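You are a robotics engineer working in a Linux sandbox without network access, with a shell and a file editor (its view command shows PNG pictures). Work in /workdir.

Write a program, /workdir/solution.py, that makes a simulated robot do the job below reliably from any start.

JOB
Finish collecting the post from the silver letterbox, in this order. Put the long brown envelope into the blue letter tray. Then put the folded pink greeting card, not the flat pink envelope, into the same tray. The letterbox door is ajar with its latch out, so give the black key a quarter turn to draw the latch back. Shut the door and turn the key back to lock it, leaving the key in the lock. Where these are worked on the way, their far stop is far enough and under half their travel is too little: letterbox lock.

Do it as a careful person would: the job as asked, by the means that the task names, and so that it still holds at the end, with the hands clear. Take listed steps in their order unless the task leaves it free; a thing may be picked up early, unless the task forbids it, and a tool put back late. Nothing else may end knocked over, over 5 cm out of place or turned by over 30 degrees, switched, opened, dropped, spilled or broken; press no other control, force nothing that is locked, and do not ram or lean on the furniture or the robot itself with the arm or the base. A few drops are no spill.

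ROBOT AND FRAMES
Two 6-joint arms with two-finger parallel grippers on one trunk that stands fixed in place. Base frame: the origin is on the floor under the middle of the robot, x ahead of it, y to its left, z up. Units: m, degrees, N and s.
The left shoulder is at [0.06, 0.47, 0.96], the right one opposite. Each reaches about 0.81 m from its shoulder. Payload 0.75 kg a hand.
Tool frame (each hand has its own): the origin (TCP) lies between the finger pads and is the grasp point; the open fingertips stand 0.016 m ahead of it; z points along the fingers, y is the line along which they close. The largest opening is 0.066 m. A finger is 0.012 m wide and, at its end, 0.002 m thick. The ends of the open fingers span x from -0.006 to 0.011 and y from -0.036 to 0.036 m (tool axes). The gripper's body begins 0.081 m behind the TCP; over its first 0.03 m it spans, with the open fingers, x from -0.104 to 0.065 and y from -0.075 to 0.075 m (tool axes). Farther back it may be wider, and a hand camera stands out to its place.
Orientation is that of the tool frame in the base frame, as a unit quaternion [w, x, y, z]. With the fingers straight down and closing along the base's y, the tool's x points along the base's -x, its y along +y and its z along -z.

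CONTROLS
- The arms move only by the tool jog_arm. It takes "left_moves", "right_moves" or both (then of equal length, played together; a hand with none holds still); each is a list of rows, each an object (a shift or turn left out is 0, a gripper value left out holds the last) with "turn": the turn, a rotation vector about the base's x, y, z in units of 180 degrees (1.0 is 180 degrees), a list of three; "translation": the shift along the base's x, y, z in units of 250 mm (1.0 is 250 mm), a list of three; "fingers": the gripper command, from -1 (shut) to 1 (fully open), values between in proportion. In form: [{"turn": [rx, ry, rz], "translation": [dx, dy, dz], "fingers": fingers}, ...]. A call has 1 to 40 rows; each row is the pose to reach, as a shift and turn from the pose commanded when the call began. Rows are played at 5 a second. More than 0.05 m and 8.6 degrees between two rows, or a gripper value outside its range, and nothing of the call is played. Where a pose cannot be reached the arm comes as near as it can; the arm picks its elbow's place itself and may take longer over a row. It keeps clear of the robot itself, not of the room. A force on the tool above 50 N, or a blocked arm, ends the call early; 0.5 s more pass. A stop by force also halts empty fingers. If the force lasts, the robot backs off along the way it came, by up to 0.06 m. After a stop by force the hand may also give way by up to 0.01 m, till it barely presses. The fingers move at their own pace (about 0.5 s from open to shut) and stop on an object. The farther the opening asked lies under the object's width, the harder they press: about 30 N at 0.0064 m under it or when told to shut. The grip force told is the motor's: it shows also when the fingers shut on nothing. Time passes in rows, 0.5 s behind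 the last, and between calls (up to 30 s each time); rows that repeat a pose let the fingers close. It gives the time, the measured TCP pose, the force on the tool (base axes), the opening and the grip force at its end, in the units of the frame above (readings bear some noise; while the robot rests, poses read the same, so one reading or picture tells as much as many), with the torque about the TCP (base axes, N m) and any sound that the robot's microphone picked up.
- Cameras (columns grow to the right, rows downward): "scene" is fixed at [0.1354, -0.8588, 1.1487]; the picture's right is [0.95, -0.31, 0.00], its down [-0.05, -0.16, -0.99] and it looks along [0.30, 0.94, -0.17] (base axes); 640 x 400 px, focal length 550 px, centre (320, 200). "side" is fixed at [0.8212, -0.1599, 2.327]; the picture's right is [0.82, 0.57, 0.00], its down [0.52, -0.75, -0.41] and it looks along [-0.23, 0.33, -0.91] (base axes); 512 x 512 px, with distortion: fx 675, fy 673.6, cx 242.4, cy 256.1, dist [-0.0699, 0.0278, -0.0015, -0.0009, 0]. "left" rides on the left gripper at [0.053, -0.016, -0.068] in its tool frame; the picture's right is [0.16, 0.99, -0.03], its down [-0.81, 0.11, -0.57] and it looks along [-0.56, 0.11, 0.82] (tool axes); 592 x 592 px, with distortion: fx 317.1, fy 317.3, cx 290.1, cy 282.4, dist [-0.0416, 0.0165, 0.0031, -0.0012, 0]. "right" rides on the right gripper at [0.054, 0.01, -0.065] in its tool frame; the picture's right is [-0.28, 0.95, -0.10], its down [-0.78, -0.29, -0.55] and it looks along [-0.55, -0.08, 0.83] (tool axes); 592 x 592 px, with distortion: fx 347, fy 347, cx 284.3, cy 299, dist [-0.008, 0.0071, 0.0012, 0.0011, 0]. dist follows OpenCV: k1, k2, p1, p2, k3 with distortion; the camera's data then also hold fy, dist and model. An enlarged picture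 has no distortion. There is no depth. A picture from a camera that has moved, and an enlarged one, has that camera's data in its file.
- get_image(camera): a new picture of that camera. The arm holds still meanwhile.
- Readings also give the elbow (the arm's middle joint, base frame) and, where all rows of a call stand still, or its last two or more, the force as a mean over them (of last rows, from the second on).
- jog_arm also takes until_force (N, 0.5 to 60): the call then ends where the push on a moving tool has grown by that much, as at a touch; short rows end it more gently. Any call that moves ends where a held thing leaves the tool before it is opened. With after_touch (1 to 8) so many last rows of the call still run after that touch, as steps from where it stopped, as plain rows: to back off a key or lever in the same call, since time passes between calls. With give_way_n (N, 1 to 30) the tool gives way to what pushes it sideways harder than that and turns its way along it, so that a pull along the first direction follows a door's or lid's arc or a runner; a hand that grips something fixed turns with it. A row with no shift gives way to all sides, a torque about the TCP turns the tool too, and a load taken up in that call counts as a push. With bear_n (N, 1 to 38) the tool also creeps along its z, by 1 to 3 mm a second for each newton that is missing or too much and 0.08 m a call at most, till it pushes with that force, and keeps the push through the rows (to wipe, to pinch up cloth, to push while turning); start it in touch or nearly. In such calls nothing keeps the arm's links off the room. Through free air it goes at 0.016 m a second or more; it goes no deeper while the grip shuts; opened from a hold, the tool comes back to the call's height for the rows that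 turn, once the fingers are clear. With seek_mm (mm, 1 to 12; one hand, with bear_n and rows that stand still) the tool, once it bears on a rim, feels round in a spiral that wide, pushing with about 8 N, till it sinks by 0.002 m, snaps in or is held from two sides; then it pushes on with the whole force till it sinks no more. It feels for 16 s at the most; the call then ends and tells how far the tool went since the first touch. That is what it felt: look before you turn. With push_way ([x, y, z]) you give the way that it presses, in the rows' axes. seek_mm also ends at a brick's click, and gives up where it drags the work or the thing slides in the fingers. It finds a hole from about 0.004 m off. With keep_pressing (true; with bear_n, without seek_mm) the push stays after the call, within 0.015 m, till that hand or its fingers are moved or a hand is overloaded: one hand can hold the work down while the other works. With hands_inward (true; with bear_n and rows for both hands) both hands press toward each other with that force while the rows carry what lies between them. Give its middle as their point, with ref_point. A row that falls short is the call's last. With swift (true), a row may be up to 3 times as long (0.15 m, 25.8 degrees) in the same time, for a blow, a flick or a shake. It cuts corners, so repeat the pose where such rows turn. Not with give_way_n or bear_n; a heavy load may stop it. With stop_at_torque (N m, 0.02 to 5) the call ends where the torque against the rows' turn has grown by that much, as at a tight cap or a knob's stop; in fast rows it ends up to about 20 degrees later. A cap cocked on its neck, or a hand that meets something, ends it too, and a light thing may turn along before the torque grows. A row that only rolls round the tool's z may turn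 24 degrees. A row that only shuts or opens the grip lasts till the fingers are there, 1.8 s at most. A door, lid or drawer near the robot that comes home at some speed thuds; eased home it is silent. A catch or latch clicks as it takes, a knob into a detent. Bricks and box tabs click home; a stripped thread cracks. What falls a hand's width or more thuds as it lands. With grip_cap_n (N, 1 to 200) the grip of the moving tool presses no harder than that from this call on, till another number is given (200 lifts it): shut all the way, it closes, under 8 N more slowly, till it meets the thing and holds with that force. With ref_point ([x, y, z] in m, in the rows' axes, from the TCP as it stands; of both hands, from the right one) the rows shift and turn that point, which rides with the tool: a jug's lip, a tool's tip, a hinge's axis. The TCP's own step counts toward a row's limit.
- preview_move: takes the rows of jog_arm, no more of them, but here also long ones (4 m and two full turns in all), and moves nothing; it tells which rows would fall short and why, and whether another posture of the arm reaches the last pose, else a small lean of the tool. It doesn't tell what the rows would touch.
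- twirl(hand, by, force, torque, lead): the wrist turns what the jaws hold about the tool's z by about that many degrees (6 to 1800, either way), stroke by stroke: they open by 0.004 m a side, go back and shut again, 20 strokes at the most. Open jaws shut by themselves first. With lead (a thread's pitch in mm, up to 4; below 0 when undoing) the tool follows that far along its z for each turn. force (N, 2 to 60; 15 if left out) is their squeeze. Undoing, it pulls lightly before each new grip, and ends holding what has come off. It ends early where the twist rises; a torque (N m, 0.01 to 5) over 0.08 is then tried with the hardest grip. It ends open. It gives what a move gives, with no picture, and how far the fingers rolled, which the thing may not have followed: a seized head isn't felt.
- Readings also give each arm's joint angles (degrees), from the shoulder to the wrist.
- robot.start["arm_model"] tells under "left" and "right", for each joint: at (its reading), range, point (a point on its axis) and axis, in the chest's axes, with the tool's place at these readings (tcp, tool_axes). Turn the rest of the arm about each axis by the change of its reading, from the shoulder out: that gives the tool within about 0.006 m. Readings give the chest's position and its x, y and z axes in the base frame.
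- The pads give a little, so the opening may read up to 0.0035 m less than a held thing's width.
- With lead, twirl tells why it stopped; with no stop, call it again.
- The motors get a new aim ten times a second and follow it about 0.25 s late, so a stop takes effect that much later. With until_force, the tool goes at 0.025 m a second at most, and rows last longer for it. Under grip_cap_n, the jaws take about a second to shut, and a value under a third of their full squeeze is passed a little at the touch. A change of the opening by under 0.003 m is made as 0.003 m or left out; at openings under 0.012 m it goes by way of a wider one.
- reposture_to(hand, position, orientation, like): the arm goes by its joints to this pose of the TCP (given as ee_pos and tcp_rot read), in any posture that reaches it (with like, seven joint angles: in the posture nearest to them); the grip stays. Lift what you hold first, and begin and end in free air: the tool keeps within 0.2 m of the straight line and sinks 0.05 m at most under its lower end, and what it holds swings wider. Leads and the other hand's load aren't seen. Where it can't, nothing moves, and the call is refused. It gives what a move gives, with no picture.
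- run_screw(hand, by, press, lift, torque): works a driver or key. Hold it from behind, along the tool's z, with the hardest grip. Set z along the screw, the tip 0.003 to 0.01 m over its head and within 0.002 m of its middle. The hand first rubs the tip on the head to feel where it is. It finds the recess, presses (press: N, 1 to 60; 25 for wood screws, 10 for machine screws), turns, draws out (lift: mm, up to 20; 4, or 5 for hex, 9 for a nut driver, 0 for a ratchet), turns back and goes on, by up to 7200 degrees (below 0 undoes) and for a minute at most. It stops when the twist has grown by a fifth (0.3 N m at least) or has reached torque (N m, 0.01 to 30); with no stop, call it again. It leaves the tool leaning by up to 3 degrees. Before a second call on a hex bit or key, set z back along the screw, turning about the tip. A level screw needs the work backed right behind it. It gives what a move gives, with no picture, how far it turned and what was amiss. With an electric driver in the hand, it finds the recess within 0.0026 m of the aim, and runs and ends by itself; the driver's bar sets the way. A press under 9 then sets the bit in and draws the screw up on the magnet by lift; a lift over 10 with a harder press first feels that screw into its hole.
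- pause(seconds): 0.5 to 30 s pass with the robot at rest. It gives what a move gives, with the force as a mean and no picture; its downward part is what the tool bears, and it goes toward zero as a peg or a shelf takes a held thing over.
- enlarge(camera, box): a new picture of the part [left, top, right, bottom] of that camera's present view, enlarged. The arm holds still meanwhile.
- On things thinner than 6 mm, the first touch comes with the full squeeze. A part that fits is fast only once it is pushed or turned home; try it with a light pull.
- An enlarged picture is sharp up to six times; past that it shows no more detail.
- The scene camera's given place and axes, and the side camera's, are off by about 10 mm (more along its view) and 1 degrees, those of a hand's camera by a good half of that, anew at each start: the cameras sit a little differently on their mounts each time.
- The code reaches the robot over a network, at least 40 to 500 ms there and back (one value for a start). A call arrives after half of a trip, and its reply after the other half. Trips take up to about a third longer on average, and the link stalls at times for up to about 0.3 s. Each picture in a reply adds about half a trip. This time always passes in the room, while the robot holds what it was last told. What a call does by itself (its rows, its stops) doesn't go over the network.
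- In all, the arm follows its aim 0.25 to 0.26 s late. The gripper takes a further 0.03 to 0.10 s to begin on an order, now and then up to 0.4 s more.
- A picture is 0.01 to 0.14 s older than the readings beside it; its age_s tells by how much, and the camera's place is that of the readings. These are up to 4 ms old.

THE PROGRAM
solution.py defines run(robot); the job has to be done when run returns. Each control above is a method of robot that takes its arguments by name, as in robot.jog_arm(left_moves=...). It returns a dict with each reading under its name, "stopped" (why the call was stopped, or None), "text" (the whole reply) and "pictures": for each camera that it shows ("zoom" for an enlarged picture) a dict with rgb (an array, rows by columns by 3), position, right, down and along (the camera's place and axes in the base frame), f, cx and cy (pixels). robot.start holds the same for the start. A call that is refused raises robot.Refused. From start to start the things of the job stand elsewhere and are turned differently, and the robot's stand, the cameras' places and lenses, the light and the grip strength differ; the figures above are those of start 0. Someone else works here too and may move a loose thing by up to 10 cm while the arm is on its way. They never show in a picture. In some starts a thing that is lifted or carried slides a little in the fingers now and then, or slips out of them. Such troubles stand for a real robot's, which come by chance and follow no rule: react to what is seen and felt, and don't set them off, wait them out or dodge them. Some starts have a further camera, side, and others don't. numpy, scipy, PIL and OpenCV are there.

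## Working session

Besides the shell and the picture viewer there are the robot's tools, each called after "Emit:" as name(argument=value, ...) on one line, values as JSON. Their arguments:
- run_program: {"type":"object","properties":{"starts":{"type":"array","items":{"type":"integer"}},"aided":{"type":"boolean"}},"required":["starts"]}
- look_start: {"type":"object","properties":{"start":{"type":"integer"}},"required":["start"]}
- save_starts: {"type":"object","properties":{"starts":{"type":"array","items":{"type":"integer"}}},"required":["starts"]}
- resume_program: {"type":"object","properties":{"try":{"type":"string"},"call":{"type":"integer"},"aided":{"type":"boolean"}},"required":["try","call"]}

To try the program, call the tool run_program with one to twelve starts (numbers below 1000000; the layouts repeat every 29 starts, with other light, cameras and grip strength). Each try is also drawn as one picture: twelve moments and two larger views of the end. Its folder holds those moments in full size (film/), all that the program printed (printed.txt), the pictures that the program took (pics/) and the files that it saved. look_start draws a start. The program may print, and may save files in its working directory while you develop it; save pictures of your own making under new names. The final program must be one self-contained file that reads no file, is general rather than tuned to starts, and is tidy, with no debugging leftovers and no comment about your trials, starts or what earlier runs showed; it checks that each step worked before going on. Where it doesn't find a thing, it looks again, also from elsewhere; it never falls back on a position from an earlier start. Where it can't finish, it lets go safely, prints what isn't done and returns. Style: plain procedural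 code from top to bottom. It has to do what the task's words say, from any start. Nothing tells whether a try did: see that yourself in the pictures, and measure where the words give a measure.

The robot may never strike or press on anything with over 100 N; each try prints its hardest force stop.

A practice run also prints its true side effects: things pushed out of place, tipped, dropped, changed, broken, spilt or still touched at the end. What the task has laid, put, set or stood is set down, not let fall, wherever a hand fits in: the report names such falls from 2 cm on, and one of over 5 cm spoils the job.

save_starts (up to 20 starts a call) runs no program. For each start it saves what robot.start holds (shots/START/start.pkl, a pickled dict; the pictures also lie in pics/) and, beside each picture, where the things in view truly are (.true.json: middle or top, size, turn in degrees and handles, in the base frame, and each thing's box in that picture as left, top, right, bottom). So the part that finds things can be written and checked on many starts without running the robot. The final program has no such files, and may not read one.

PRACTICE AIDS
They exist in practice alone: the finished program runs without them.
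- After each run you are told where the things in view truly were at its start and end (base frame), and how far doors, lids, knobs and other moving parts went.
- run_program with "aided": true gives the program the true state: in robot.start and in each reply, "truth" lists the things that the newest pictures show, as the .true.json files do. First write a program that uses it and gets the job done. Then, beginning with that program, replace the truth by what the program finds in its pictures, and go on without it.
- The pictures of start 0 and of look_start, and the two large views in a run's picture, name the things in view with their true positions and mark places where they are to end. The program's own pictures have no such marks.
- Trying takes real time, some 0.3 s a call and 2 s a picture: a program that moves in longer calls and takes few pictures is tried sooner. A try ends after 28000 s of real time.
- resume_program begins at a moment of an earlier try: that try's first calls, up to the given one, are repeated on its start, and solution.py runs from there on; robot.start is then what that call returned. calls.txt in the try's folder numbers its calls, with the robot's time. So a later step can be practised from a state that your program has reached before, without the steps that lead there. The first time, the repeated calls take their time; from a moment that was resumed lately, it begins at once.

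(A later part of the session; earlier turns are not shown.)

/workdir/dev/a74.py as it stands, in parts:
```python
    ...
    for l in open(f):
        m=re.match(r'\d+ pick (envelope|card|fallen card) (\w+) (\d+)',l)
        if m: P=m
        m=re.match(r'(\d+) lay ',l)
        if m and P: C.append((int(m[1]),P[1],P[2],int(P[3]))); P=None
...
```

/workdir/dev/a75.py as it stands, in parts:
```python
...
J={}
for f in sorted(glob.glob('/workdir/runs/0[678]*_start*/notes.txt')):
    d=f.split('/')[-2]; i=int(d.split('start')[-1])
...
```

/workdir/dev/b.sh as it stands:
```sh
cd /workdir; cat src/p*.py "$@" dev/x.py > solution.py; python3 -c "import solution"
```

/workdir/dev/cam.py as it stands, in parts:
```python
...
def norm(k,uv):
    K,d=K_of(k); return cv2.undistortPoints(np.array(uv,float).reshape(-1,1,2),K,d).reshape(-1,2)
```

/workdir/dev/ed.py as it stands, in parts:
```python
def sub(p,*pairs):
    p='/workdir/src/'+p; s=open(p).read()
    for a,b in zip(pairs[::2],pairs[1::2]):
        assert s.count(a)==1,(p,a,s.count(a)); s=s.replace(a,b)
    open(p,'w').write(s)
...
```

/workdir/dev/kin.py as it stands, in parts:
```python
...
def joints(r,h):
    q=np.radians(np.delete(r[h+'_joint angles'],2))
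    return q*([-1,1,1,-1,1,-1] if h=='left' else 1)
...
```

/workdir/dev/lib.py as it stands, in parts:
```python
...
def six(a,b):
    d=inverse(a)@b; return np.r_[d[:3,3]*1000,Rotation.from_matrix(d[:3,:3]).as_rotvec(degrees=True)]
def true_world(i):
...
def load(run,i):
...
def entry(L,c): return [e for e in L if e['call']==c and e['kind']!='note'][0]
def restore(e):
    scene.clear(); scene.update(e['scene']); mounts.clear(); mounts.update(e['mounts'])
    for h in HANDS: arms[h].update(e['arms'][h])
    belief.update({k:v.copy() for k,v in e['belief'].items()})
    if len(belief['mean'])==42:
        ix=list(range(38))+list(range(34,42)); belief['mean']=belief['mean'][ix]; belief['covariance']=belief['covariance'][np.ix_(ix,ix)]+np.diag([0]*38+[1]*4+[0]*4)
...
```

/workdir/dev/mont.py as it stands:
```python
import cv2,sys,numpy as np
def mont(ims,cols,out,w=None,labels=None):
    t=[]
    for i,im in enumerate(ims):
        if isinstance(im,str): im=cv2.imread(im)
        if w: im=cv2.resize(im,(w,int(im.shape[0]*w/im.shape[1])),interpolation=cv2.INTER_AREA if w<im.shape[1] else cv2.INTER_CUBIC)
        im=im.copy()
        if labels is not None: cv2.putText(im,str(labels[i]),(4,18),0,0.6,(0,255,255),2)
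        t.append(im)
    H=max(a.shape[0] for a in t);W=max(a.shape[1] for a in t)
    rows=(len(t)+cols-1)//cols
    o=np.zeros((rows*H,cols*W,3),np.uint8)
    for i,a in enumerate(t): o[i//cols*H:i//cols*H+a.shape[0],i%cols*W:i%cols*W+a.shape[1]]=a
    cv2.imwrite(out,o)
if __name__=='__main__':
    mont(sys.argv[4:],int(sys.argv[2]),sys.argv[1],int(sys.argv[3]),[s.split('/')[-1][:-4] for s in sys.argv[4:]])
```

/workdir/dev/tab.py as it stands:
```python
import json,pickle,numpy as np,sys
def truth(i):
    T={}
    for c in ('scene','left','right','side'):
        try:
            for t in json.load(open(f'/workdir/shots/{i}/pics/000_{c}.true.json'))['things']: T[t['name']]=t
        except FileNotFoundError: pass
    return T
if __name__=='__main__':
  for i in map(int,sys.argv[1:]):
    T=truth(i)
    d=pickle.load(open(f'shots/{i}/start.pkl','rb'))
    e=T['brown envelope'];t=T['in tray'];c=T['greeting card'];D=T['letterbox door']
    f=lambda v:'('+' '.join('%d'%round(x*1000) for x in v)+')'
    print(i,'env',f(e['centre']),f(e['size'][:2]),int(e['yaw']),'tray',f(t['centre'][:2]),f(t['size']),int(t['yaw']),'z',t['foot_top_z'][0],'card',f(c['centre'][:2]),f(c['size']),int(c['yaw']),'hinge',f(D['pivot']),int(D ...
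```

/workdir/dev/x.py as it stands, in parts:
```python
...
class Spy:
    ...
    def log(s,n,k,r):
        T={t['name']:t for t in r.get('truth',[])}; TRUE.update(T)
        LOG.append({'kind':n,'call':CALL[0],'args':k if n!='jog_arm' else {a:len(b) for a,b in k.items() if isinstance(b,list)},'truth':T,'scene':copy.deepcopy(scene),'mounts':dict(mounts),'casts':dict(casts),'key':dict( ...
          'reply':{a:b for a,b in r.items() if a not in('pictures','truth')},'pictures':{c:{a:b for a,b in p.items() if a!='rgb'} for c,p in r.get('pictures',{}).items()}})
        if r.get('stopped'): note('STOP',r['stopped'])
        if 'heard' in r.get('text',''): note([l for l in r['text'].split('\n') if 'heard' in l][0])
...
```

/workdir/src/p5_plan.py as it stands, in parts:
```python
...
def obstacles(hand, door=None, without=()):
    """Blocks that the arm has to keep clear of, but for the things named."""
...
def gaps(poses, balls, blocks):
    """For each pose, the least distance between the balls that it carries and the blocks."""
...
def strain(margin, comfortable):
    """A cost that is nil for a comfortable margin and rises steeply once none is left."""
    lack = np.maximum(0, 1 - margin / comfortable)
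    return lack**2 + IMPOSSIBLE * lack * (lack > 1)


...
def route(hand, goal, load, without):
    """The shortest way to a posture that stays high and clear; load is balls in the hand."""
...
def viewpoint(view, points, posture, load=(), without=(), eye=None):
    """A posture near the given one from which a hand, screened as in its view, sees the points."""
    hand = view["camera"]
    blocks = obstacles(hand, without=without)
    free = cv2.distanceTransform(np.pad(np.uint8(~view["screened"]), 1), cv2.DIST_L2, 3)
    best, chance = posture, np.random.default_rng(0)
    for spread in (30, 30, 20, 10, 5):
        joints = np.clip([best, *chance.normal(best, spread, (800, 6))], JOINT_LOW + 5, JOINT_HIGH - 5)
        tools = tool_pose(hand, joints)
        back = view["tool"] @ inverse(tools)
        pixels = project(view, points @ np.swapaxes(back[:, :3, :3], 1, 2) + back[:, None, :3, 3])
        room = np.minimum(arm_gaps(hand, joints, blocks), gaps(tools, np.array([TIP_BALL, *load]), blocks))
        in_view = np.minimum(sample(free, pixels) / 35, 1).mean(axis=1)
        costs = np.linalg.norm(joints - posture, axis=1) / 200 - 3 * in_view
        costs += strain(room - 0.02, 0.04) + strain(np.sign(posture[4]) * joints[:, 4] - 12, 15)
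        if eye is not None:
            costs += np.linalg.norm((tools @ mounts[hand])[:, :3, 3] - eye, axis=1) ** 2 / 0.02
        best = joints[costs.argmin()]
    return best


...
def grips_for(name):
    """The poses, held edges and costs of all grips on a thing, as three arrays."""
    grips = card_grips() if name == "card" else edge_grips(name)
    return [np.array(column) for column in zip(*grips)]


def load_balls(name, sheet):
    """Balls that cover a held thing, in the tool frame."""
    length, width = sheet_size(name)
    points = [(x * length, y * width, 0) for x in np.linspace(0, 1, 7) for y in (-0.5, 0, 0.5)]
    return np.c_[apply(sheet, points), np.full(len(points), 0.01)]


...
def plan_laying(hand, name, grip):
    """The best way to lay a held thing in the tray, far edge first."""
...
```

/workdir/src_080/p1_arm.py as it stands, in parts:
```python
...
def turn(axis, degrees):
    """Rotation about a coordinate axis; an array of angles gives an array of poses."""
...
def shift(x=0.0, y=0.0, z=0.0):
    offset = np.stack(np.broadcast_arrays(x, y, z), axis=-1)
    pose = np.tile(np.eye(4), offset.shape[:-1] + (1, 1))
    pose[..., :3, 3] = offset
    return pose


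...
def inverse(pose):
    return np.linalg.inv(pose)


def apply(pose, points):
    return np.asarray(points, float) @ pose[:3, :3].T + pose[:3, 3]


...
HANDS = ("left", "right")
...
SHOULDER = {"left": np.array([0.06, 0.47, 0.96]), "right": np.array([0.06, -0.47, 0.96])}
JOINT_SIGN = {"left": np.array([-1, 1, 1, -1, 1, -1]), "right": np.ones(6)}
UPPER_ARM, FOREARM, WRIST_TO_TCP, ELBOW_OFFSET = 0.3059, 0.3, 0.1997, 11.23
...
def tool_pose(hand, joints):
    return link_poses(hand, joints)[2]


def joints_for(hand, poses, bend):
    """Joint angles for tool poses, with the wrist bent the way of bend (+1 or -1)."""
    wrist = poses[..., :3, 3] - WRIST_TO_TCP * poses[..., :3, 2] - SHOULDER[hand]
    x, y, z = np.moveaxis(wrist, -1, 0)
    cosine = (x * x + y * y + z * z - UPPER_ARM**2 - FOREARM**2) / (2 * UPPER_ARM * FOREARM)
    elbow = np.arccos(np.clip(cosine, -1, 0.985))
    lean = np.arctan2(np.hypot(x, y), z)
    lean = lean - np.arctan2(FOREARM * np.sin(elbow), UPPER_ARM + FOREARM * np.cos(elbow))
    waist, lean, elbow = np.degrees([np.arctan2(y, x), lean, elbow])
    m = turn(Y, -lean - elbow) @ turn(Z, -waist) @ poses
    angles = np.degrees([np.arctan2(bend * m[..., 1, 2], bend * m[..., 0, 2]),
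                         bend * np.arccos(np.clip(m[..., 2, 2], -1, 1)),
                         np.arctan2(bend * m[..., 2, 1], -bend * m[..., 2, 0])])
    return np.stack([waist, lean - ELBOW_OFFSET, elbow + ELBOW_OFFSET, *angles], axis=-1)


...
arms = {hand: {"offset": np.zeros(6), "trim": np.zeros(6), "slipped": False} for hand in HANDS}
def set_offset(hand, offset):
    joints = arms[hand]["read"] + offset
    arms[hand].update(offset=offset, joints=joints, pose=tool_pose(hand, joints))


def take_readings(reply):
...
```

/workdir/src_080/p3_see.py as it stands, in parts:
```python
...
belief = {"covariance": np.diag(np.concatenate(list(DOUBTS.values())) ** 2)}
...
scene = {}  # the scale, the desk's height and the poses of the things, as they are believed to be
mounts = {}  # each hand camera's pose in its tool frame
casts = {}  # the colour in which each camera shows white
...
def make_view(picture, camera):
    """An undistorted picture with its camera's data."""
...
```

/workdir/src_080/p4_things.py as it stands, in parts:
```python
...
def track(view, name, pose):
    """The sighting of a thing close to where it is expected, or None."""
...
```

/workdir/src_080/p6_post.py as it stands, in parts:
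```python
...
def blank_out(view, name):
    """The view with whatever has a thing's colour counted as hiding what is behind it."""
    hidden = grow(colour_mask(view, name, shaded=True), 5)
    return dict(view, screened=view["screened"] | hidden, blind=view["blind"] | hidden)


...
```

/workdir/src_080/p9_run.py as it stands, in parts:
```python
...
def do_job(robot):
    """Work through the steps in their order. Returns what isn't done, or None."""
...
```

```bash
cd /workdir
cat > dev/replay.py <<'E'
import lib
from lib import *
import json
run,i=sys.argv[1],int(sys.argv[2]); S=start(i); d=f'/workdir/runs/{run}_start{i}/pics/'
F=[f for f in sorted(glob.glob(d+'*.png')) if '/000_' not in f]; W,s,desk=true_world(i)
class R:
    start=S; Refused=KeyError
def follow(robot,hand,path,step=0,opening=None,swift=False):
    arms[hand]['read']=np.array(path[-1])-arms[hand]['offset']; set_offset(hand,arms[hand]['offset'])
    if opening is not None: arms[hand]['opening']=opening
    return True
def take_view(robot,c):
    f=F.pop(0); p=json.load(open(f[:-3]+'json')); p['rgb']=cv2.imread(f)[...,::-1]; assert c in f,(c,f)
    if c in HANDS:
        g=lambda p:np.r_[np.c_[np.transpose([p['right'],p['down'],p['along']]),p['position']],[[0,0,0,1]]]
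        arms[c]['read']=joints_for(c,g(p)@inverse(g(S['pictures'][c]))@T0[c],np.sign(arms[c]['read'][4])); set_offset(c,arms[c]['offset'])
    if 'tray' in scene: print('  tray err',six(W['tray'],scene['tray']).round(),'scale %.3f/%.3f'%(scene['scale'],s),arms['left']['offset'].round(1))
    print(f[len(d):],arms[c]['read'].round() if c in HANDS else '')
    if int(f[len(d):][:3])>int(sys.argv[3]): sys.exit()
    v=make_view(p,c); pickle.dump((v,scene,belief,mounts,casts,arms),open('/workdir/tmp/v%s.pkl'%f[len(d):][:3],'wb')); return v
take_readings(S); T0={h:tool_pose(h,arms[h]['read']) for h in HANDS}
lib.follow=follow; lib.take_view=take_view; lib.reset_aim=lambda *a:None
lib.set_opening=lambda r,h,o,*a:arms[h].update(opening=o)
lib.do_job(R)
E
python3 dev/replay.py 083 6131 60 | sed 's/np.float[0-9]*//g' | cut -c1-200
```

```text
005_left.png [-50. -16.  70.  -0. 117.   0.]
008_left.png [ -0. -15.  71.   0. 117.  -0.]
mount 0.98
013_right.png [ 50. -16.  70.   0. 117.   0.]
017_right.png [ -0. -16.  71.   0. 117.  -0.]
mount 0.99
018_scene.png 
019_side.png 
group [('e', 'ri', (0.98)), ('e', 'le', (0.96)), ('e', 'le', (0.9)), ('e', 'sc', (0.87)), ('e', 'si', (0.94))]
chi3
chi8
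chi2
chi4
chi5
group [('c', 'ri', (0.99)), ('c', 'ri', (0.99)), ('c', 'sc', (0.82)), ('c', 'ri', (0.72)), ('c', 'le', (0.7))]
chi2
chi4
group [('t', 'sc', (0.97)), ('t', 'si', (0.94)), ('t', 'le', (0.85)), ('t', 'le', (0.84)), ('t', 'le', (0.83)), ('t', 'ri', (0.79))]
chi4
chi5
chi3
chi5
chi4
survey 0.959 0.666
pick envelope left 19 0.6
  tray err [ 6. -5.  3.  0.  0.  1.] scale 0.959/0.962 [0.2 0.1 0.1 0.3 2.7 6.3]
023_left.png [-10.  37.  65. 116. -67.  -6.]
track envelope ((0.99), (0.99), array([-2.2, -1.6, -3.2, -0.1,  0.6,  0.1]))
chi1
  tray err [ 7. -4.  4.  0.  0.  1.] scale 0.959/0.962 [ 0.2 -0.1  0.   0.2  2.9  6.4]
026_left.png [-12.  36.  67. 120. -69.  -6.]
track envelope ((0.99), (0.98), array([ 0.5, -0.2, -0.5, -0. ,  0.3,  0.1]))
chi1
~0/0
~0/45
~0/-0
  tray err [ 7. -4.  4.  0.  0.  1.] scale 0.960/0.962 [ 0.2 -0.1 -0.   0.2  2.9  6.4]
034_left.png [-15.  44.  68.  84. -69.  16.]
shows 10214
lay 0.3
  tray err [ 7. -4.  4.  0.  0.  1.] scale 0.960/0.962 [ 0.2 -0.1 -0.   0.2  2.9  6.4]
040_left.png [-37.  11. 119.  74.  37. -14.]
track tray ((0.54), (0.29), array([-14.3,  -6.6, -15.9,  -0.1,  -0.2,  -0.5]))
look tray ((0.3), array([-14.6,  -6.7, -15.2,   0.1,  -0.5,  -0.6]))
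  tray err [ 7. -4.  4.  0.  0.  1.] scale 0.960/0.962 [ 0.2 -0.1 -0.   0.2  2.9  6.4]
044_left.png [122. -50.  91. -78. 136. 134.]
track tray ((0.75), (0.75), array([  8.8, 108.9,   4.5,   0.9,   1.4,  -7.9]))
chi330
look tray ((0.94), array([  8. , 109.9,   3. ,   1.1,   1.6,  -7.9]))
chi7
lay 0.3
  tray err [ 20. 104.   4.   0.   0.  -7.] scale 0.961/0.962 [ 0.2 -0.2 -0.1  0.3  3.   6.5]
048_left.png [-43.  13. 118.  74.  38. -14.]
track tray ((0.78), (0.43), array([  -9.5, -103.2,   -7.3,   -0.1,    0.4,    8.3]))
chi262
look tray ((0.51), array([  -1.2, -104.7,   -0. ,   -0.1,   -0. ,    8.1]))
sink 4
  tray err [ 20. 104.   4.   0.   0.  -7.] scale 0.961/0.962 [ 0.2 -0.2 -0.1  0.3  3.   6.5]
058_left.png [-19.  17.  45. -11. 115. -10.]
track tray ((0.86), (0.86), array([ 20.9, -90.4,   4.2,   0.4,   0.1,   3.9]))
chi171
look tray ((0.99), array([ 21. , -90.7,   4.1,   0.1,   0. ,   3.9]))
chi3
in tray 0.18 1.0
pick card right 65 3.2
  tray err [30. 11.  5.  0.  0. -3.] scale 0.962/0.962 [ 0.2 -0.1 -0.2  0.3  3.   6.5]
064_right.png [ 28.  25.  77.  -7.  77. -97.]
```

Emit:
resume_program(try="083_start6131", call=35, aided=true)

```text
start 6131: the program ran to its end; ended at 76 s after 3 calls; force stops 0; side effects: letter is still touched; picture: runs/088_start6131/film.png
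truly, at the start (base frame, m): brown envelope middle [0.62, 0.008, 0.933], turned -96.0 degrees; in tray middle [0.55, 0.315, 0.693], turned -94.0 degrees; greeting card middle [0.499, -0.248, 0.732], turned 95.0 degrees; letterbox lock middle [0.509, -0.059, 0.795], turned to 0.0 degrees (shut 0.0, open 90.0); letterbox door middle [0.535, -0.003, 0.79], turned to 25.0 degrees (shut 0.0, open 112.0); black key middle [0.5, -0.045, 0.795], turned -31.0 degrees
truly, at the end (base frame, m): brown envelope middle [0.289, 0.483, 1.222], turned -14.0 degrees; in tray middle [0.55, 0.315, 0.693], turned -94.0 degrees; greeting card middle [0.499, -0.248, 0.732], turned 95.0 degrees; letterbox lock middle [0.509, -0.059, 0.795], turned to 0.0 degrees (shut 0.0, open 90.0); letterbox door middle [0.535, -0.003, 0.79], turned to 25.0 degrees (shut 0.0, open 112.0)
truly, parts that move: letterbox lock turns from 0 (shut) to 90 (open) degrees: 0 at the start, 0 to 0 on the way, 0 at the end; letterbox door turns from 0 (shut) to 112 (open) degrees: 25 at the start, 25 to 25 on the way, 25 at the end
[[0.2126, 0.4834, 1.2981], [0.319, 0.543, 0.724, 0.282], [51.0, -50.8, 0.0, 90.9, -40.5, 102.0, -45.4], 0.0, [1.5, -2.9, -1.4], None]
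[('brown envelope', [0.288, 0.49, 1.222], 47), ('in tray', [0.55, 0.315, 0.693], 0)]
[('brown envelope', [0.288, 0.483, 1.222], 47), ('in tray', [0.55, 0.315, 0.693], 0)]
[('brown envelope', [0.289, 0.483, 1.222], 47), ('in tray', [0.55, 0.315, 0.693], 0)]
```

```bash
cd /workdir && cat > dev/a76.py <<'E'
from lib import *
import json
v,sc,be,mo,ca,ar=pickle.load(open('/workdir/tmp/v044.pkl','rb')); scene.update(sc); belief.update(be); mounts.update(mo); casts.update(ca); arms.update(ar)
q=np.delete([51.0, -50.8, 0.0, 90.9, -40.5, 102.0, -45.4],2)*JOINT_SIGN['left']
print('wrist from shoulder',(apply(tool_pose('left',q),[0,0,-WRIST_TO_TCP])-SHOULDER['left'])*1000)
T=shift(0.2126, 0.4834, 1.2981); T[:3,:3]=Rotation.from_quat([0.543, 0.724, 0.282,0.319]).as_matrix(); print(six(T,tool_pose('left',q)))
print('given vs joints',six(v['given'],tool_pose('left',q)@mounts['left']))
arms['left']['read']=q
for f in('/workdir/runs/083_start6131/pics/044_left.png',sorted(glob.glob('/workdir/runs/088_start6131/pics/*_left.png'))[-1]):
    p=json.load(open(f[:-3]+'json')); p['rgb']=cv2.imread(f)[...,::-1]; w=blank_out(make_view(p,'left'),'envelope')
    track(w,'tray',scene['tray'])
E
python3 dev/a76.py
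```

```text
wrist from shoulder [ -1.    1.3 465.3]
[ 0.3 -0.4 -0.1  0.   0.  -0. ]
given vs joints [ 1.7  2.7 10.9 -0.5  0.  -0.6]
```

```bash
cd /workdir && sed -i "s/^    track(w,'tray',scene\['tray'\])/    t=max(sightings(w,'tray',scene['tray'][2,3],.015,True),key=lambda e:e['score']); print(t['score'],six(scene['tray'],t['pose']))/" dev/a76.py && python3 dev/a76.py
```

```text
wrist from shoulder [ -1.    1.3 465.3]
[ 0.3 -0.4 -0.1  0.   0.  -0. ]
given vs joints [ 1.7  2.7 10.9 -0.5  0.  -0.6]
0.936332024119139 [ 10.4  51.5 -12.5  -0.2   0.6  -5.1]
0.9354830965256289 [ -1.4   5.2 -13.4  -0.1   0.5   0.1]
```

```bash
cd /workdir
cat > dev/a77.py <<'E'
from lib import *
R=[]
for f in sorted(glob.glob('/workdir/runs/0[678]*_start*/log.pkl')):
    d=f.split('/')[-2]
    if d[:3] not in('060','063','064','066','075','077','079','080','084'): continue
    L=pickle.load(open(f,'rb'))
    for n,e in enumerate(L):
        if e['kind']=='get_image' and e['args']['camera'] in HANDS and e['call']>16:
            h=e['args']['camera']; q=np.delete(e['reply'][h+'_joint angles'],2)*JOINT_SIGN[h] if h+'_joint angles' in e['reply'] else e['arms'][h]['read']
            T=tool_pose(h,q); w=apply(turn(Z,-q[0]),apply(T,[0,0,-WRIST_TO_TCP])-SHOULDER[h])[0]
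            N=[x['text'] for x in L[n:n+6] if x['kind']=='note' and x['call']==e['call']]
            chi=[int(t[3:]) for t in N if t.startswith('chi')]
            p=e['pictures'][h]; G=np.transpose([p['right'],p['down'],p['along']])
            p0=L[0]['pictures'][h]; G0=np.transpose([p0['right'],p0['down'],p0['along']]); q0=np.delete(L[0]['reply'][h+'_joint angles'],2)*JOINT_SIGN[h]
            mv=Rotation.from_matrix(G@(tool_pose(h,e['arms'][h]['read'])[:3,:3]@tool_pose(h,q0)[:3,:3].T@G0).T).as_rotvec(degrees=True)
            R.append((w,chi[0] if chi else -1,np.linalg.norm(mv)))
            if chi and chi[0]>25 or abs(w)<.07 or R[-1][2]>.5: print(d[:3],d[9:],e['call'],'w%.0f'%(1000*w),q.round(),chi[:1],'mv%.1f'%R[-1][2],N[0][:60] if N else '')
R=np.array(R)
for a,b in((-1,0),(0,.05),(.05,.1),(.1,.15),(.15,.2),(.2,.3),(.3,1)):
    m=(R[:,0]>=a)&(R[:,0]<b); print(a,b,m.sum(),np.percentile(R[m,1],[50,90,100]) if m.any() else '')
E
python3 dev/a77.py | tail -50
```

```text
060 5055 24 w307 [-55.   4. 127.  60.  63. -19.] [28] mv0.4 track tray ((0.67), (0.33), [-15, -4, -12, 0, 0, -2])
060 5065 21 w484 [-11.  33.  82.  83. -61.  28.] [] mv0.6 shows 10820
063 6001 55 w187 [ 80. -29.  98. -16. 119. -27.] [2] mv0.6 track tray ((0.81), (0.73), [-1, -1, -2, 0, 0, 1])
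063 6001 111 w295 [-64.   7. 132.  64.  99.  39.] [1] mv0.6 door 0.9 [0, -1, -4, 0, 0, 0]
063 6002 31 w289 [-11.  -3.  59.  27. 117.  -2.] [] mv0.6 
063 6005 51 w19 [  57.  -33.   59.   16.  115. -134.] [4] mv0.2 track tray ((0.78), (0.68), [1, -1, -12, 0, -1, 1])
063 6006 30 w339 [103.   2.  62. -23. 118. -42.] [4] mv0.6 track tray ((0.99), (0.96), [3, -4, 6, 0, 0, 0])
063 6006 50 w295 [101.  -6.  69. -21. 116. -46.] [2] mv0.8 track tray ((0.99), (0.98), [3, -2, 1, 0, 0, 0])
063 6006 52 w222 [-69. -23. 131.  59. 118.  67.] [4] mv0.5 door 0.89 [3, 4, -10, 0, 0, 1]
063 6006 92 w63 [ -66.  -61.  143. -116.  -86.   -6.] [1] mv0.3 door 0.88 [4, 0, -3, 0, 0, 0]
063 6009 65 w35 [ 47. -47.  92. -17. 116. -98.] [3] mv0.2 track tray ((1.0), (1.0), [-1, 0, -4, 0, 0, 0])
063 6010 50 w501 [ -74.   44.   80.  -94.  -87. -115.] [1] mv0.6 door 0.89 [1, -1, -3, 0, 0, 0]
064 6012 43 w293 [-49.  13. 133.  94.  58.  84.] [71] mv0.2 track tray ((0.71), (0.53), [-22, 10, -28, 0, 0, 0])
064 6012 45 w-42 [-48. -51.  81.  29. 118.  60.] [78] mv0.3 track tray ((0.9), (0.88), [14, -32, -21, -1, -1, 4])
064 6012 47 w276 [-49.  11. 137.  93.  60.  82.] [69] mv0.3 track tray ((0.67), (0.48), [-21, 40, -15, 0, 0, -4])
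064 6012 52 w287 [-13.  -9.  74. -12. 119. -14.] [40] mv0.3 track tray ((0.78), (0.78), [-10, 25, 9, 0, 0, -4])
064 6014 48 w46 [ 122.  -34.   67.   -5.  117. -128.] [3] mv0.7 track tray ((0.77), (0.69), [3, -2, 2, 0, 0, -1])
064 6014 55 w134 [ 88. -36.  98. -15. 117. -34.] [1] mv0.6 track tray ((0.76), (0.66), [0, 0, -2, 0, 0, 0])
064 6015 24 w344 [-36.  11. 119.  74.  37. -13.] [163] mv0.0 track tray ((0.68), (0.37), [-37, -11, -36, -1, 1, -1])
064 6015 28 w342 [-36.  10. 120.  74.  37. -13.] [104] mv0.1 track tray ((0.62), (0.34), [-29, -12, -28, 0, 1, -2])
064 6019 30 w115 [  98.  -22.   56.    1.  122. -130.] [117] mv0.6 track tray ((0.99), (0.9), [13, 16, 6, 0, 0, 6])
064 6019 39 w193 [ 60. -26.  90.  -6. 122.   7.] [76] mv0.3 track tray ((0.79), (0.7), [-21, -14, 3, 0, 0, -6])
064 6019 41 w247 [ 99. -19.  91.  -8. 122.  30.] [96] mv0.1 track tray ((0.79), (0.69), [-20, -19, -2, 0, 1, -7])
064 6019 55 w337 [  92.    2.  115.  -16.   91. -154.] [87] mv0.2 track tray ((0.83), (0.61), [-17, -14, 2, 0, 0, -6])
064 6019 57 w152 [ 105.  -26.   75.   13.  120. -150.] [111] mv0.3 track tray ((0.79), (0.72), [-23, -21, -4, 0, 1, -7])
064 6022 24 w320 [-34.   4. 123.  72.  45.  -4.] [28] mv0.1 track tray ((0.6), (0.33), [-20, -3, -15, 0, 0, -1])
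064 6023 52 w325 [-69.   4. 122.  67. 102.  55.] [2] mv0.6 door 0.89 [2, 4, -4, 0, -1, 0]
064 6023 104 w342 [-66.  -0. 109.  66.  98. 127.] [2] mv0.6 door 0.89 [-1, -2, -5, 0, 0, 0]
066 6025 35 w9 [  -3.  -65.  124. -156.  -60.  -60.] [5] mv0.1 track tray ((0.86), (0.85), [7, 2, 1, 0, -1, 0])
066 6030 86 w34 [  50.  -38.   73.   -1.  109. -100.] [2] mv0.1 track tray ((0.81), (0.69), [-2, -2, -2, 0, 0, 0])
066 6035 77 w60 [ -42.  -61.  138. -132.  -70.    2.] [2] mv0.2 door 0.9 [1, 0, -6, 0, 0, 0]
077 6064 76 w57 [ -69.  -62.  140. -125.  -89.  -16.] [2] mv0.2 door 0.89 [3, 2, -6, 0, 0, 1]
077 6064 96 w24 [ -49.  -70.  141. -138.  -72.    6.] [1] mv0.3 door 0.89 [2, 1, -5, 0, 0, 0]
077 6066 85 w-29 [  0. -58.  99. -18.  89. -95.] [4] mv0.4 track tray ((0.85), (0.84), [-3, -4, -2, 1, 0, 0])
080 6068 32 w297 [-47.   4. 130.  59.  62. -28.] [33] mv0.1 track tray ((0.62), (0.37), [-18, -6, -17, 0, 0, 0])
084 6131 35 w41 [-54. -46.  92.  41.  99.  50.] [5] mv0.3 track tray ((0.9), (0.9), [-3, 5, -7, 0, 0, 0])
084 6135 40 w80 [ 102.  -25.   56.    1.  122. -136.] [37] mv0.2 track tray ((0.98), (0.89), [11, 8, 3, 0, 0, 4])
084 6135 52 w204 [ 59. -27. 101.  -3. 121.   3.] [32] mv0.2 track tray ((0.79), (0.71), [-11, -8, 2, 0, 1, -4])
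-1 0 5 [ 5. 50. 78.]
0 0.05 7 [3. 5. 5.]
0.05 0.1 6 [ 2. 24. 37.]
0.1 0.15 11 [  2.   6. 117.]
0.15 0.2 52 [  1.    3.9 111. ]
0.2 0.3 190 [ 1.  4. 96.]
0.3 1 1283 [  1.   4. 163.]
```

```bash
cd /workdir && python3 - <<'E'
import sys; sys.path.insert(0,'dev')
from ed import sub
sub('p1_arm.py','''def joints_for(hand, poses, bend):''','''def wrist_radius(joints):
    """How far the wrist is out from the waist's axis; near that axis the waist won't keep still."""
    shoulder, elbow = np.radians(joints[..., 1]), np.radians(joints[..., 2])
    return UPPER_ARM * np.sin(shoulder + np.radians(ELBOW_OFFSET)) + FOREARM * np.sin(shoulder + elbow)


def joints_for(hand, poses, bend):''')
sub('p5_plan.py','''        if eye is not None:
''','''        costs += strain(wrist_radius(joints) - 0.14, 0.06)
        if eye is not None:
''')
E
cat > dev/a78.py <<'E'
# least wrist radius and clearance on the carrying routes
from lib import *
import re
from multiprocessing import Pool
def sim(f):
    L=pickle.load(open(f.replace('notes.txt','log.pkl'),'rb')); o=[]; P=None
    for l in open(f):
        m=re.match(r'\d+ pick (envelope|card|fallen card) (\w+) (\d+)',l)
        if m: P=m
        m=re.match(r'(\d+) lay ',l)
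        if m and P:
            name,hand,g=P[1],P[2],int(P[3]); P=None
            restore(entry(L,int(m[1])+1)); p=plan_laying(hand,name,g)
            if p['cost']>100: continue
            load=load_balls(name,grips_for(name)[1][g]); r=np.vstack([arms[hand]['joints'],route(hand,p['joints'][0],load,(name,))])
            J=np.concatenate([np.linspace(r[i],r[i+1],15) for i in range(3)]); B=obstacles(hand,without=(name,))
            o.append((f.split('/')[-2][9:],name[0],round(1000*wrist_radius(J).min()),round(1000*gaps(tool_pose(hand,J),load,B).min())))
    return o
F=[f for f in sorted(glob.glob('/workdir/runs/0[678]*_start*/notes.txt')) if f.split('/')[-2][:3] in('064','066','075','077')]
R=sum(Pool(4).map(sim,F),[])
print(len(R),[r for r in R if r[2]<120 or r[0]=='6025']); print('gaps',np.percentile([r[3] for r in R],[0,5,25,50]))
E
python3 dev/a78.py | tr -d "',"
```

```text
97 [(6013 c 71 71) (6014 e -15 48) (6014 c -142 62) (6019 e 110 42) (6023 e -47 43) (6023 c 49 79) (6025 e 425 47) (6025 c 394 72) (6026 c 4 69) (6030 c 87 55) (6032 e 43 28) (6034 e 32 46) (6035 e 52 47) (6035 c 72 85) (6048 e 32 41) (6052 e -48 45) (6052 c 49 80) (6055 c 103 69) (6059 e 6 29) (6059 c 88 55) (6061 e 41 42) (6063 e 102 45) (6064 e 45 48) (6064 c 6 79) (6068 c 68 49) (6070 c 98 82) (6071 c 75 70)]
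gaps [25.  40.6 44.  49. ]
```

```bash
cd /workdir; sh dev/b.sh
```

```text
(no output)
```

Emit:
run_program(starts=[6092,6100,6101,6135,6110,6088,6034,6019,6023,6059,6131,6012], aided=true)

```text
start 6092: the program ran to its end; ended at 343 s after 144 calls; force stops 0; side effects: none; picture: runs/089_start6092/film.png
truly, at the start (base frame, m): brown envelope middle [0.435, 0.487, 0.975], turned -48.0 degrees; in tray middle [0.148, 0.662, 0.725], turned 143.0 degrees; greeting card middle [0.309, 0.054, 0.765], turned -91.0 degrees; letterbox lock middle [0.408, 0.354, 0.831], turned to 0.0 degrees (shut 0.0, open 90.0); letterbox door middle [0.383, 0.413, 0.826], turned to 25.0 degrees (shut 0.0, open 112.0)
truly, at the end (base frame, m): brown envelope middle [0.101, 0.664, 0.698], turned -128.0 degrees; in tray middle [0.148, 0.662, 0.725], turned 143.0 degrees; greeting card middle [0.135, 0.664, 0.725], turned -43.0 degrees; letterbox lock middle [0.468, 0.389, 0.831], turned to 0.1 degrees (shut 0.0, open 90.0); letterbox door middle [0.417, 0.429, 0.826], turned to 0.2 degrees (shut 0.0, open 112.0); letterbox middle [0.446, 0.46, 0.834], turned -43.0 degrees; black key middle [0.452, 0.383, 0.831], turned 49.0 degrees
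truly, parts that move: letterbox lock turns from 0 (shut) to 90 (open) degrees: 0 at the start, 0 to 90 on the way, 0.1 at the end; letterbox door turns from 0 (shut) to 112 (open) degrees: 25 at the start, -0 to 25 on the way, 0.2 at the end

start 6100: the program ran to its end; ended at 271 s after 123 calls; force stops 0; side effects: none; picture: runs/089_start6100/film.png
truly, at the start (base frame, m): brown envelope middle [0.483, 0.452, 0.94], turned -50.0 degrees; in tray middle [0.161, 0.649, 0.7], turned 159.0 degrees; greeting card middle [0.267, 0.201, 0.738], turned -93.0 degrees; letterbox lock middle [0.454, 0.326, 0.802], turned to 0.0 degrees (shut 0.0, open 90.0); letterbox door middle [0.431, 0.384, 0.797], turned to 25.0 degrees (shut 0.0, open 112.0); black key middle [0.438, 0.329, 0.801], turned 15.0 degrees; letterbox middle [0.493, 0.426, 0.805], turned -50.0 degrees
truly, at the end (base frame, m): brown envelope middle [0.134, 0.609, 0.674], turned -109.0 degrees; in tray middle [0.161, 0.649, 0.7], turned 159.0 degrees; greeting card middle [0.18, 0.642, 0.7], turned 156.0 degrees; letterbox lock middle [0.508, 0.36, 0.802], turned to 0.1 degrees (shut 0.0, open 90.0); letterbox door middle [0.462, 0.402, 0.797], turned to 0.0 degrees (shut 0.0, open 112.0)
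truly, parts that move: letterbox lock turns from 0 (shut) to 90 (open) degrees: 0 at the start, 0 to 90 on the way, 0.1 at the end; letterbox door turns from 0 (shut) to 112 (open) degrees: 25 at the start, -0 to 25 on the way, 0 at the end

start 6101: the program ran to its end; ended at 294 s after 128 calls; force stops 0; side effects: none; picture: runs/089_start6101/film.png
truly, at the start (base frame, m): brown envelope middle [0.451, 0.504, 0.971], turned -46.0 degrees; in tray middle [0.126, 0.671, 0.722], turned 59.0 degrees; greeting card middle [0.302, 0.224, 0.762], turned -99.0 degrees; letterbox lock middle [0.429, 0.371, 0.828], turned to 0.0 degrees (shut 0.0, open 90.0); letterbox door middle [0.402, 0.429, 0.823], turned to 25.0 degrees (shut 0.0, open 112.0); black key middle [0.413, 0.373, 0.828], turned 19.0 degrees; letterbox middle [0.463, 0.478, 0.831], turned -46.0 degrees
truly, at the end (base frame, m): brown envelope middle [0.142, 0.693, 0.695], turned -38.0 degrees; in tray middle [0.125, 0.674, 0.722], turned 59.0 degrees; greeting card middle [0.122, 0.68, 0.723], turned 30.0 degrees; letterbox lock middle [0.487, 0.408, 0.828], turned to 0.1 degrees (shut 0.0, open 90.0); letterbox door middle [0.436, 0.447, 0.823], turned to 0.0 degrees (shut 0.0, open 112.0); letterbox middle [0.465, 0.478, 0.831], turned -43.0 degrees; black key middle [0.471, 0.402, 0.828], turned 48.0 degrees
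truly, parts that move: letterbox lock turns from 0 (shut) to 90 (open) degrees: 0 at the start, 0 to 90 on the way, 0.1 at the end; letterbox door turns from 0 (shut) to 112 (open) degrees: 25 at the start, -0 to 25 on the way, 0 at the end

start 6135: the program ran to its end; ended at 295 s after 124 calls; force stops 0; side effects: none; picture: runs/089_start6135/film.png
truly, at the start (base frame, m): brown envelope middle [0.462, 0.457, 0.961], turned -47.0 degrees; in tray middle [0.18, 0.657, 0.712], turned -161.0 degrees; greeting card middle [0.444, 0.121, 0.751], turned -46.0 degrees; letterbox lock middle [0.438, 0.324, 0.817], turned to 0.0 degrees (shut 0.0, open 90.0); letterbox door middle [0.412, 0.383, 0.812], turned to 25.0 degrees (shut 0.0, open 112.0); black key middle [0.421, 0.327, 0.817], turned 18.0 degrees; letterbox middle [0.474, 0.43, 0.82], turned -47.0 degrees
truly, at the end (base frame, m): brown envelope middle [0.205, 0.642, 0.685], turned -72.0 degrees; in tray middle [0.18, 0.657, 0.712], turned -161.0 degrees; greeting card middle [0.167, 0.661, 0.712], turned -162.0 degrees; letterbox lock middle [0.493, 0.362, 0.817], turned to 0.1 degrees (shut 0.0, open 90.0); letterbox door middle [0.442, 0.401, 0.812], turned to 0.0 degrees (shut 0.0, open 112.0)
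truly, parts that move: letterbox lock turns from 0 (shut) to 90 (open) degrees: 0 at the start, 0 to 90 on the way, 0.1 at the end; letterbox door turns from 0 (shut) to 112 (open) degrees: 25 at the start, -0 to 25 on the way, 0 at the end

start 6110: the program ran to its end; ended at 276 s after 129 calls; force stops 0; side effects: none; picture: runs/089_start6110/film.png
truly, at the start (base frame, m): brown envelope middle [0.455, 0.5, 0.986], turned -43.0 degrees; in tray middle [0.181, 0.651, 0.732], turned -55.0 degrees; greeting card middle [0.426, 0.215, 0.773], turned -37.0 degrees; letterbox lock middle [0.44, 0.363, 0.84], turned to 0.0 degrees (shut 0.0, open 90.0); letterbox door middle [0.41, 0.421, 0.835], turned to 25.0 degrees (shut 0.0, open 112.0); black key middle [0.423, 0.365, 0.84], turned 22.0 degrees; letterbox middle [0.469, 0.473, 0.843], turned -43.0 degrees; desk calendar middle [0.59, 0.615, 0.766], turned 111.0 degrees
truly, at the end (base frame, m): brown envelope middle [0.19, 0.717, 0.705], turned 35.0 degrees; in tray middle [0.181, 0.651, 0.732], turned -55.0 degrees; greeting card middle [0.169, 0.69, 0.733], turned -84.0 degrees; letterbox lock middle [0.503, 0.409, 0.84], turned to 0.0 degrees (shut 0.0, open 90.0); letterbox door middle [0.45, 0.447, 0.835], turned to 0.0 degrees (shut 0.0, open 112.0); letterbox middle [0.479, 0.479, 0.843], turned -42.0 degrees; black key middle [0.487, 0.402, 0.84], turned 48.0 degrees
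truly, parts that move: letterbox lock turns from 0 (shut) to 90 (open) degrees: 0 at the start, 0 to 90 on the way, 0 at the end; letterbox door turns from 0 (shut) to 112 (open) degrees: 25 at the start, -0 to 25 on the way, 0 at the end

start 6088: the program ran to its end; ended at 300 s after 138 calls; force stops 0; side effects: none; picture: runs/089_start6088/film.png
truly, at the start (base frame, m): brown envelope middle [0.448, 0.499, 0.957], turned -46.0 degrees; in tray middle [0.153, 0.638, 0.71], turned 79.0 degrees; greeting card middle [0.493, 0.233, 0.75], turned 78.0 degrees; letterbox lock middle [0.426, 0.368, 0.815], turned to 0.0 degrees (shut 0.0, open 90.0); letterbox door middle [0.4, 0.425, 0.81], turned to 25.0 degrees (shut 0.0, open 112.0); black key middle [0.41, 0.37, 0.815], turned 19.0 degrees; letterbox middle [0.46, 0.473, 0.818], turned -46.0 degrees
truly, at the end (base frame, m): brown envelope middle [0.157, 0.687, 0.684], turned -9.0 degrees; in tray middle [0.153, 0.638, 0.71], turned 79.0 degrees; greeting card middle [0.114, 0.612, 0.711], turned -11.0 degrees; letterbox lock middle [0.487, 0.406, 0.815], turned to 0.0 degrees (shut 0.0, open 90.0); letterbox door middle [0.438, 0.446, 0.81], turned to -0.0 degrees (shut 0.0, open 112.0); letterbox middle [0.468, 0.476, 0.818], turned -45.0 degrees
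truly, parts that move: letterbox lock turns from 0 (shut) to 90 (open) degrees: 0 at the start, 0 to 90 on the way, 0 at the end; letterbox door turns from 0 (shut) to 112 (open) degrees: 25 at the start, -0 to 25 on the way, -0 at the end; letter scale tare button slides from 0 (shut) to 2 (open) mm: -0 at the start, -0 to -0 on the way, -0 at the end

start 6034: the program ran to its end; ended at 312 s after 135 calls; force stops 0; side effects: none; picture: runs/089_start6034/film.png
truly, at the start (base frame, m): brown envelope middle [0.435, 0.487, 0.975], turned -48.0 degrees; in tray middle [0.148, 0.662, 0.725], turned 143.0 degrees; greeting card middle [0.309, 0.054, 0.765], turned -91.0 degrees; letterbox lock middle [0.408, 0.354, 0.831], turned to 0.0 degrees (shut 0.0, open 90.0); letterbox door middle [0.383, 0.413, 0.826], turned to 25.0 degrees (shut 0.0, open 112.0); black key middle [0.391, 0.357, 0.831], turned 17.0 degrees; letterbox middle [0.446, 0.459, 0.834], turned -48.0 degrees
truly, at the end (base frame, m): brown envelope middle [0.103, 0.666, 0.698], turned -127.0 degrees; in tray middle [0.148, 0.662, 0.725], turned 143.0 degrees; greeting card middle [0.131, 0.644, 0.725], turned -24.0 degrees; letterbox lock middle [0.466, 0.389, 0.831], turned to 0.0 degrees (shut 0.0, open 90.0); letterbox door middle [0.416, 0.43, 0.826], turned to -0.0 degrees (shut 0.0, open 112.0); letterbox middle [0.447, 0.46, 0.834], turned -46.0 degrees; black key middle [0.45, 0.383, 0.831], turned 46.0 degrees
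truly, parts that move: letterbox lock turns from 0 (shut) to 90 (open) degrees: 0 at the start, 0 to 90 on the way, 0 at the end; letterbox door turns from 0 (shut) to 112 (open) degrees: 25 at the start, -0 to 25 on the way, -0 at the end

start 6019: the program ran to its end; ended at 325 s after 126 calls; force stops 0; side effects: none; picture: runs/089_start6019/film.png
truly, at the start (base frame, m): brown envelope middle [0.462, 0.457, 0.961], turned -47.0 degrees; in tray middle [0.18, 0.657, 0.712], turned -161.0 degrees; greeting card middle [0.444, 0.121, 0.751], turned -46.0 degrees; letterbox lock middle [0.438, 0.324, 0.817], turned to 0.0 degrees (shut 0.0, open 90.0); letterbox door middle [0.412, 0.383, 0.812], turned to 25.0 degrees (shut 0.0, open 112.0); black key middle [0.421, 0.327, 0.817], turned 18.0 degrees; letterbox middle [0.474, 0.43, 0.82], turned -47.0 degrees
truly, at the end (base frame, m): brown envelope middle [0.203, 0.641, 0.685], turned -67.0 degrees; in tray middle [0.18, 0.657, 0.712], turned -161.0 degrees; greeting card middle [0.167, 0.641, 0.712], turned -162.0 degrees; letterbox lock middle [0.502, 0.363, 0.817], turned to 0.0 degrees (shut 0.0, open 90.0); letterbox door middle [0.452, 0.403, 0.812], turned to 0.0 degrees (shut 0.0, open 112.0)
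truly, parts that move: letterbox lock turns from 0 (shut) to 90 (open) degrees: 0 at the start, 0 to 90 on the way, 0 at the end; letterbox door turns from 0 (shut) to 112 (open) degrees: 25 at the start, -0 to 25 on the way, 0 at the end

start 6023: the program ran to its end; ended at 350 s after 132 calls; force stops 0; side effects: none; picture: runs/089_start6023/film.png
truly, at the start (base frame, m): brown envelope middle [0.455, 0.5, 0.986], turned -43.0 degrees; in tray middle [0.181, 0.651, 0.732], turned -55.0 degrees; greeting card middle [0.426, 0.215, 0.773], turned -37.0 degrees; letterbox lock middle [0.44, 0.363, 0.84], turned to 0.0 degrees (shut 0.0, open 90.0); letterbox door middle [0.41, 0.421, 0.835], turned to 25.0 degrees (shut 0.0, open 112.0); black key middle [0.423, 0.365, 0.84], turned 22.0 degrees; letterbox middle [0.469, 0.473, 0.843], turned -43.0 degrees
truly, at the end (base frame, m): brown envelope middle [0.197, 0.71, 0.705], turned 31.0 degrees; in tray middle [0.181, 0.651, 0.732], turned -55.0 degrees; greeting card middle [0.169, 0.659, 0.733], turned -69.0 degrees; letterbox lock middle [0.503, 0.407, 0.84], turned to 0.1 degrees (shut 0.0, open 90.0); letterbox door middle [0.449, 0.445, 0.835], turned to 0.0 degrees (shut 0.0, open 112.0); letterbox middle [0.477, 0.478, 0.843], turned -41.0 degrees; black key middle [0.486, 0.4, 0.84], turned 49.0 degrees
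truly, parts that move: letterbox lock turns from 0 (shut) to 90 (open) degrees: 0 at the start, 0 to 90 on the way, 0.1 at the end; letterbox door turns from 0 (shut) to 112 (open) degrees: 25 at the start, -0 to 25 on the way, 0 at the end

start 6059: the program ran to its end; ended at 290 s after 127 calls; force stops 0; side effects: none; picture: runs/089_start6059/film.png
truly, at the start (base frame, m): brown envelope middle [0.448, 0.499, 0.957], turned -46.0 degrees; in tray middle [0.153, 0.638, 0.71], turned 79.0 degrees; greeting card middle [0.493, 0.233, 0.75], turned 78.0 degrees; letterbox lock middle [0.426, 0.368, 0.815], turned to 0.0 degrees (shut 0.0, open 90.0); letterbox door middle [0.4, 0.425, 0.81], turned to 25.0 degrees (shut 0.0, open 112.0); black key middle [0.41, 0.37, 0.815], turned 19.0 degrees; letterbox middle [0.46, 0.473, 0.818], turned -46.0 degrees
truly, at the end (base frame, m): brown envelope middle [0.164, 0.692, 0.684], turned -11.0 degrees; in tray middle [0.153, 0.638, 0.71], turned 80.0 degrees; greeting card middle [0.148, 0.643, 0.711], turned 50.0 degrees; letterbox lock middle [0.487, 0.402, 0.815], turned to 0.1 degrees (shut 0.0, open 90.0); letterbox door middle [0.437, 0.441, 0.81], turned to 0.0 degrees (shut 0.0, open 112.0); letterbox middle [0.466, 0.472, 0.818], turned -44.0 degrees
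truly, parts that move: letterbox lock turns from 0 (shut) to 90 (open) degrees: 0 at the start, 0 to 90 on the way, 0.1 at the end; letterbox door turns from 0 (shut) to 112 (open) degrees: 25 at the start, -0 to 25 on the way, 0 at the end

start 6131: the program ran to its end; ended at 388 s after 156 calls; force stops 0; side effects: none; picture: runs/089_start6131/film.png
truly, at the start (base frame, m): brown envelope middle [0.62, 0.008, 0.933], turned -96.0 degrees; in tray middle [0.55, 0.315, 0.693], turned -94.0 degrees; greeting card middle [0.499, -0.248, 0.732], turned 95.0 degrees; letterbox lock middle [0.509, -0.059, 0.795], turned to 0.0 degrees (shut 0.0, open 90.0); letterbox door middle [0.535, -0.003, 0.79], turned to 25.0 degrees (shut 0.0, open 112.0); black key middle [0.5, -0.045, 0.795], turned -31.0 degrees
truly, at the end (base frame, m): brown envelope middle [0.596, 0.313, 0.667], turned -5.0 degrees; in tray middle [0.55, 0.315, 0.693], turned -94.0 degrees; greeting card middle [0.561, 0.3, 0.694], turned 80.0 degrees; letterbox lock middle [0.577, -0.078, 0.795], turned to 0.0 degrees (shut 0.0, open 90.0); letterbox door middle [0.572, -0.016, 0.79], turned to 0.1 degrees (shut 0.0, open 112.0)
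truly, parts that move: letterbox lock turns from 0 (shut) to 90 (open) degrees: 0 at the start, 0 to 90 on the way, 0 at the end; letterbox door turns from 0 (shut) to 112 (open) degrees: 25 at the start, -0 to 25 on the way, 0.1 at the end; cabinet door turns from 0 (shut) to 115 (open) degrees: 0 at the start, 0 to 0 on the way, 0 at the end; letter scale tare button slides from 0 (shut) to 2 (open) mm: -0 at the start, -0 to -0 on the way, -0 at the end

start 6012: the program ran to its end; ended at 293 s after 130 calls; force stops 0; side effects: none; picture: runs/089_start6012/film.png
truly, at the start (base frame, m): brown envelope middle [0.626, 0.031, 0.943], turned -90.0 degrees; in tray middle [0.419, 0.306, 0.701], turned -82.0 degrees; greeting card middle [0.412, -0.146, 0.74], turned -32.0 degrees; letterbox lock middle [0.521, -0.048, 0.804], turned to 0.0 degrees (shut 0.0, open 90.0); letterbox door middle [0.542, 0.011, 0.799], turned to 25.0 degrees (shut 0.0, open 112.0); black key middle [0.511, -0.035, 0.803], turned -25.0 degrees; letterbox middle [0.617, 0.004, 0.806], turned -90.0 degrees
truly, at the end (base frame, m): brown envelope middle [0.43, 0.3, 0.675], turned 7.0 degrees; in tray middle [0.419, 0.306, 0.701], turned -82.0 degrees; greeting card middle [0.47, 0.342, 0.701], turned -39.0 degrees; letterbox lock middle [0.589, -0.056, 0.804], turned to 0.1 degrees (shut 0.0, open 90.0); letterbox door middle [0.58, 0.006, 0.799], turned to 0.2 degrees (shut 0.0, open 112.0)
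truly, parts that move: letterbox lock turns from 0 (shut) to 90 (open) degrees: 0 at the start, 0 to 90 on the way, 0.1 at the end; letterbox door turns from 0 (shut) to 112 (open) degrees: 25 at the start, -0 to 25 on the way, 0.2 at the end
```

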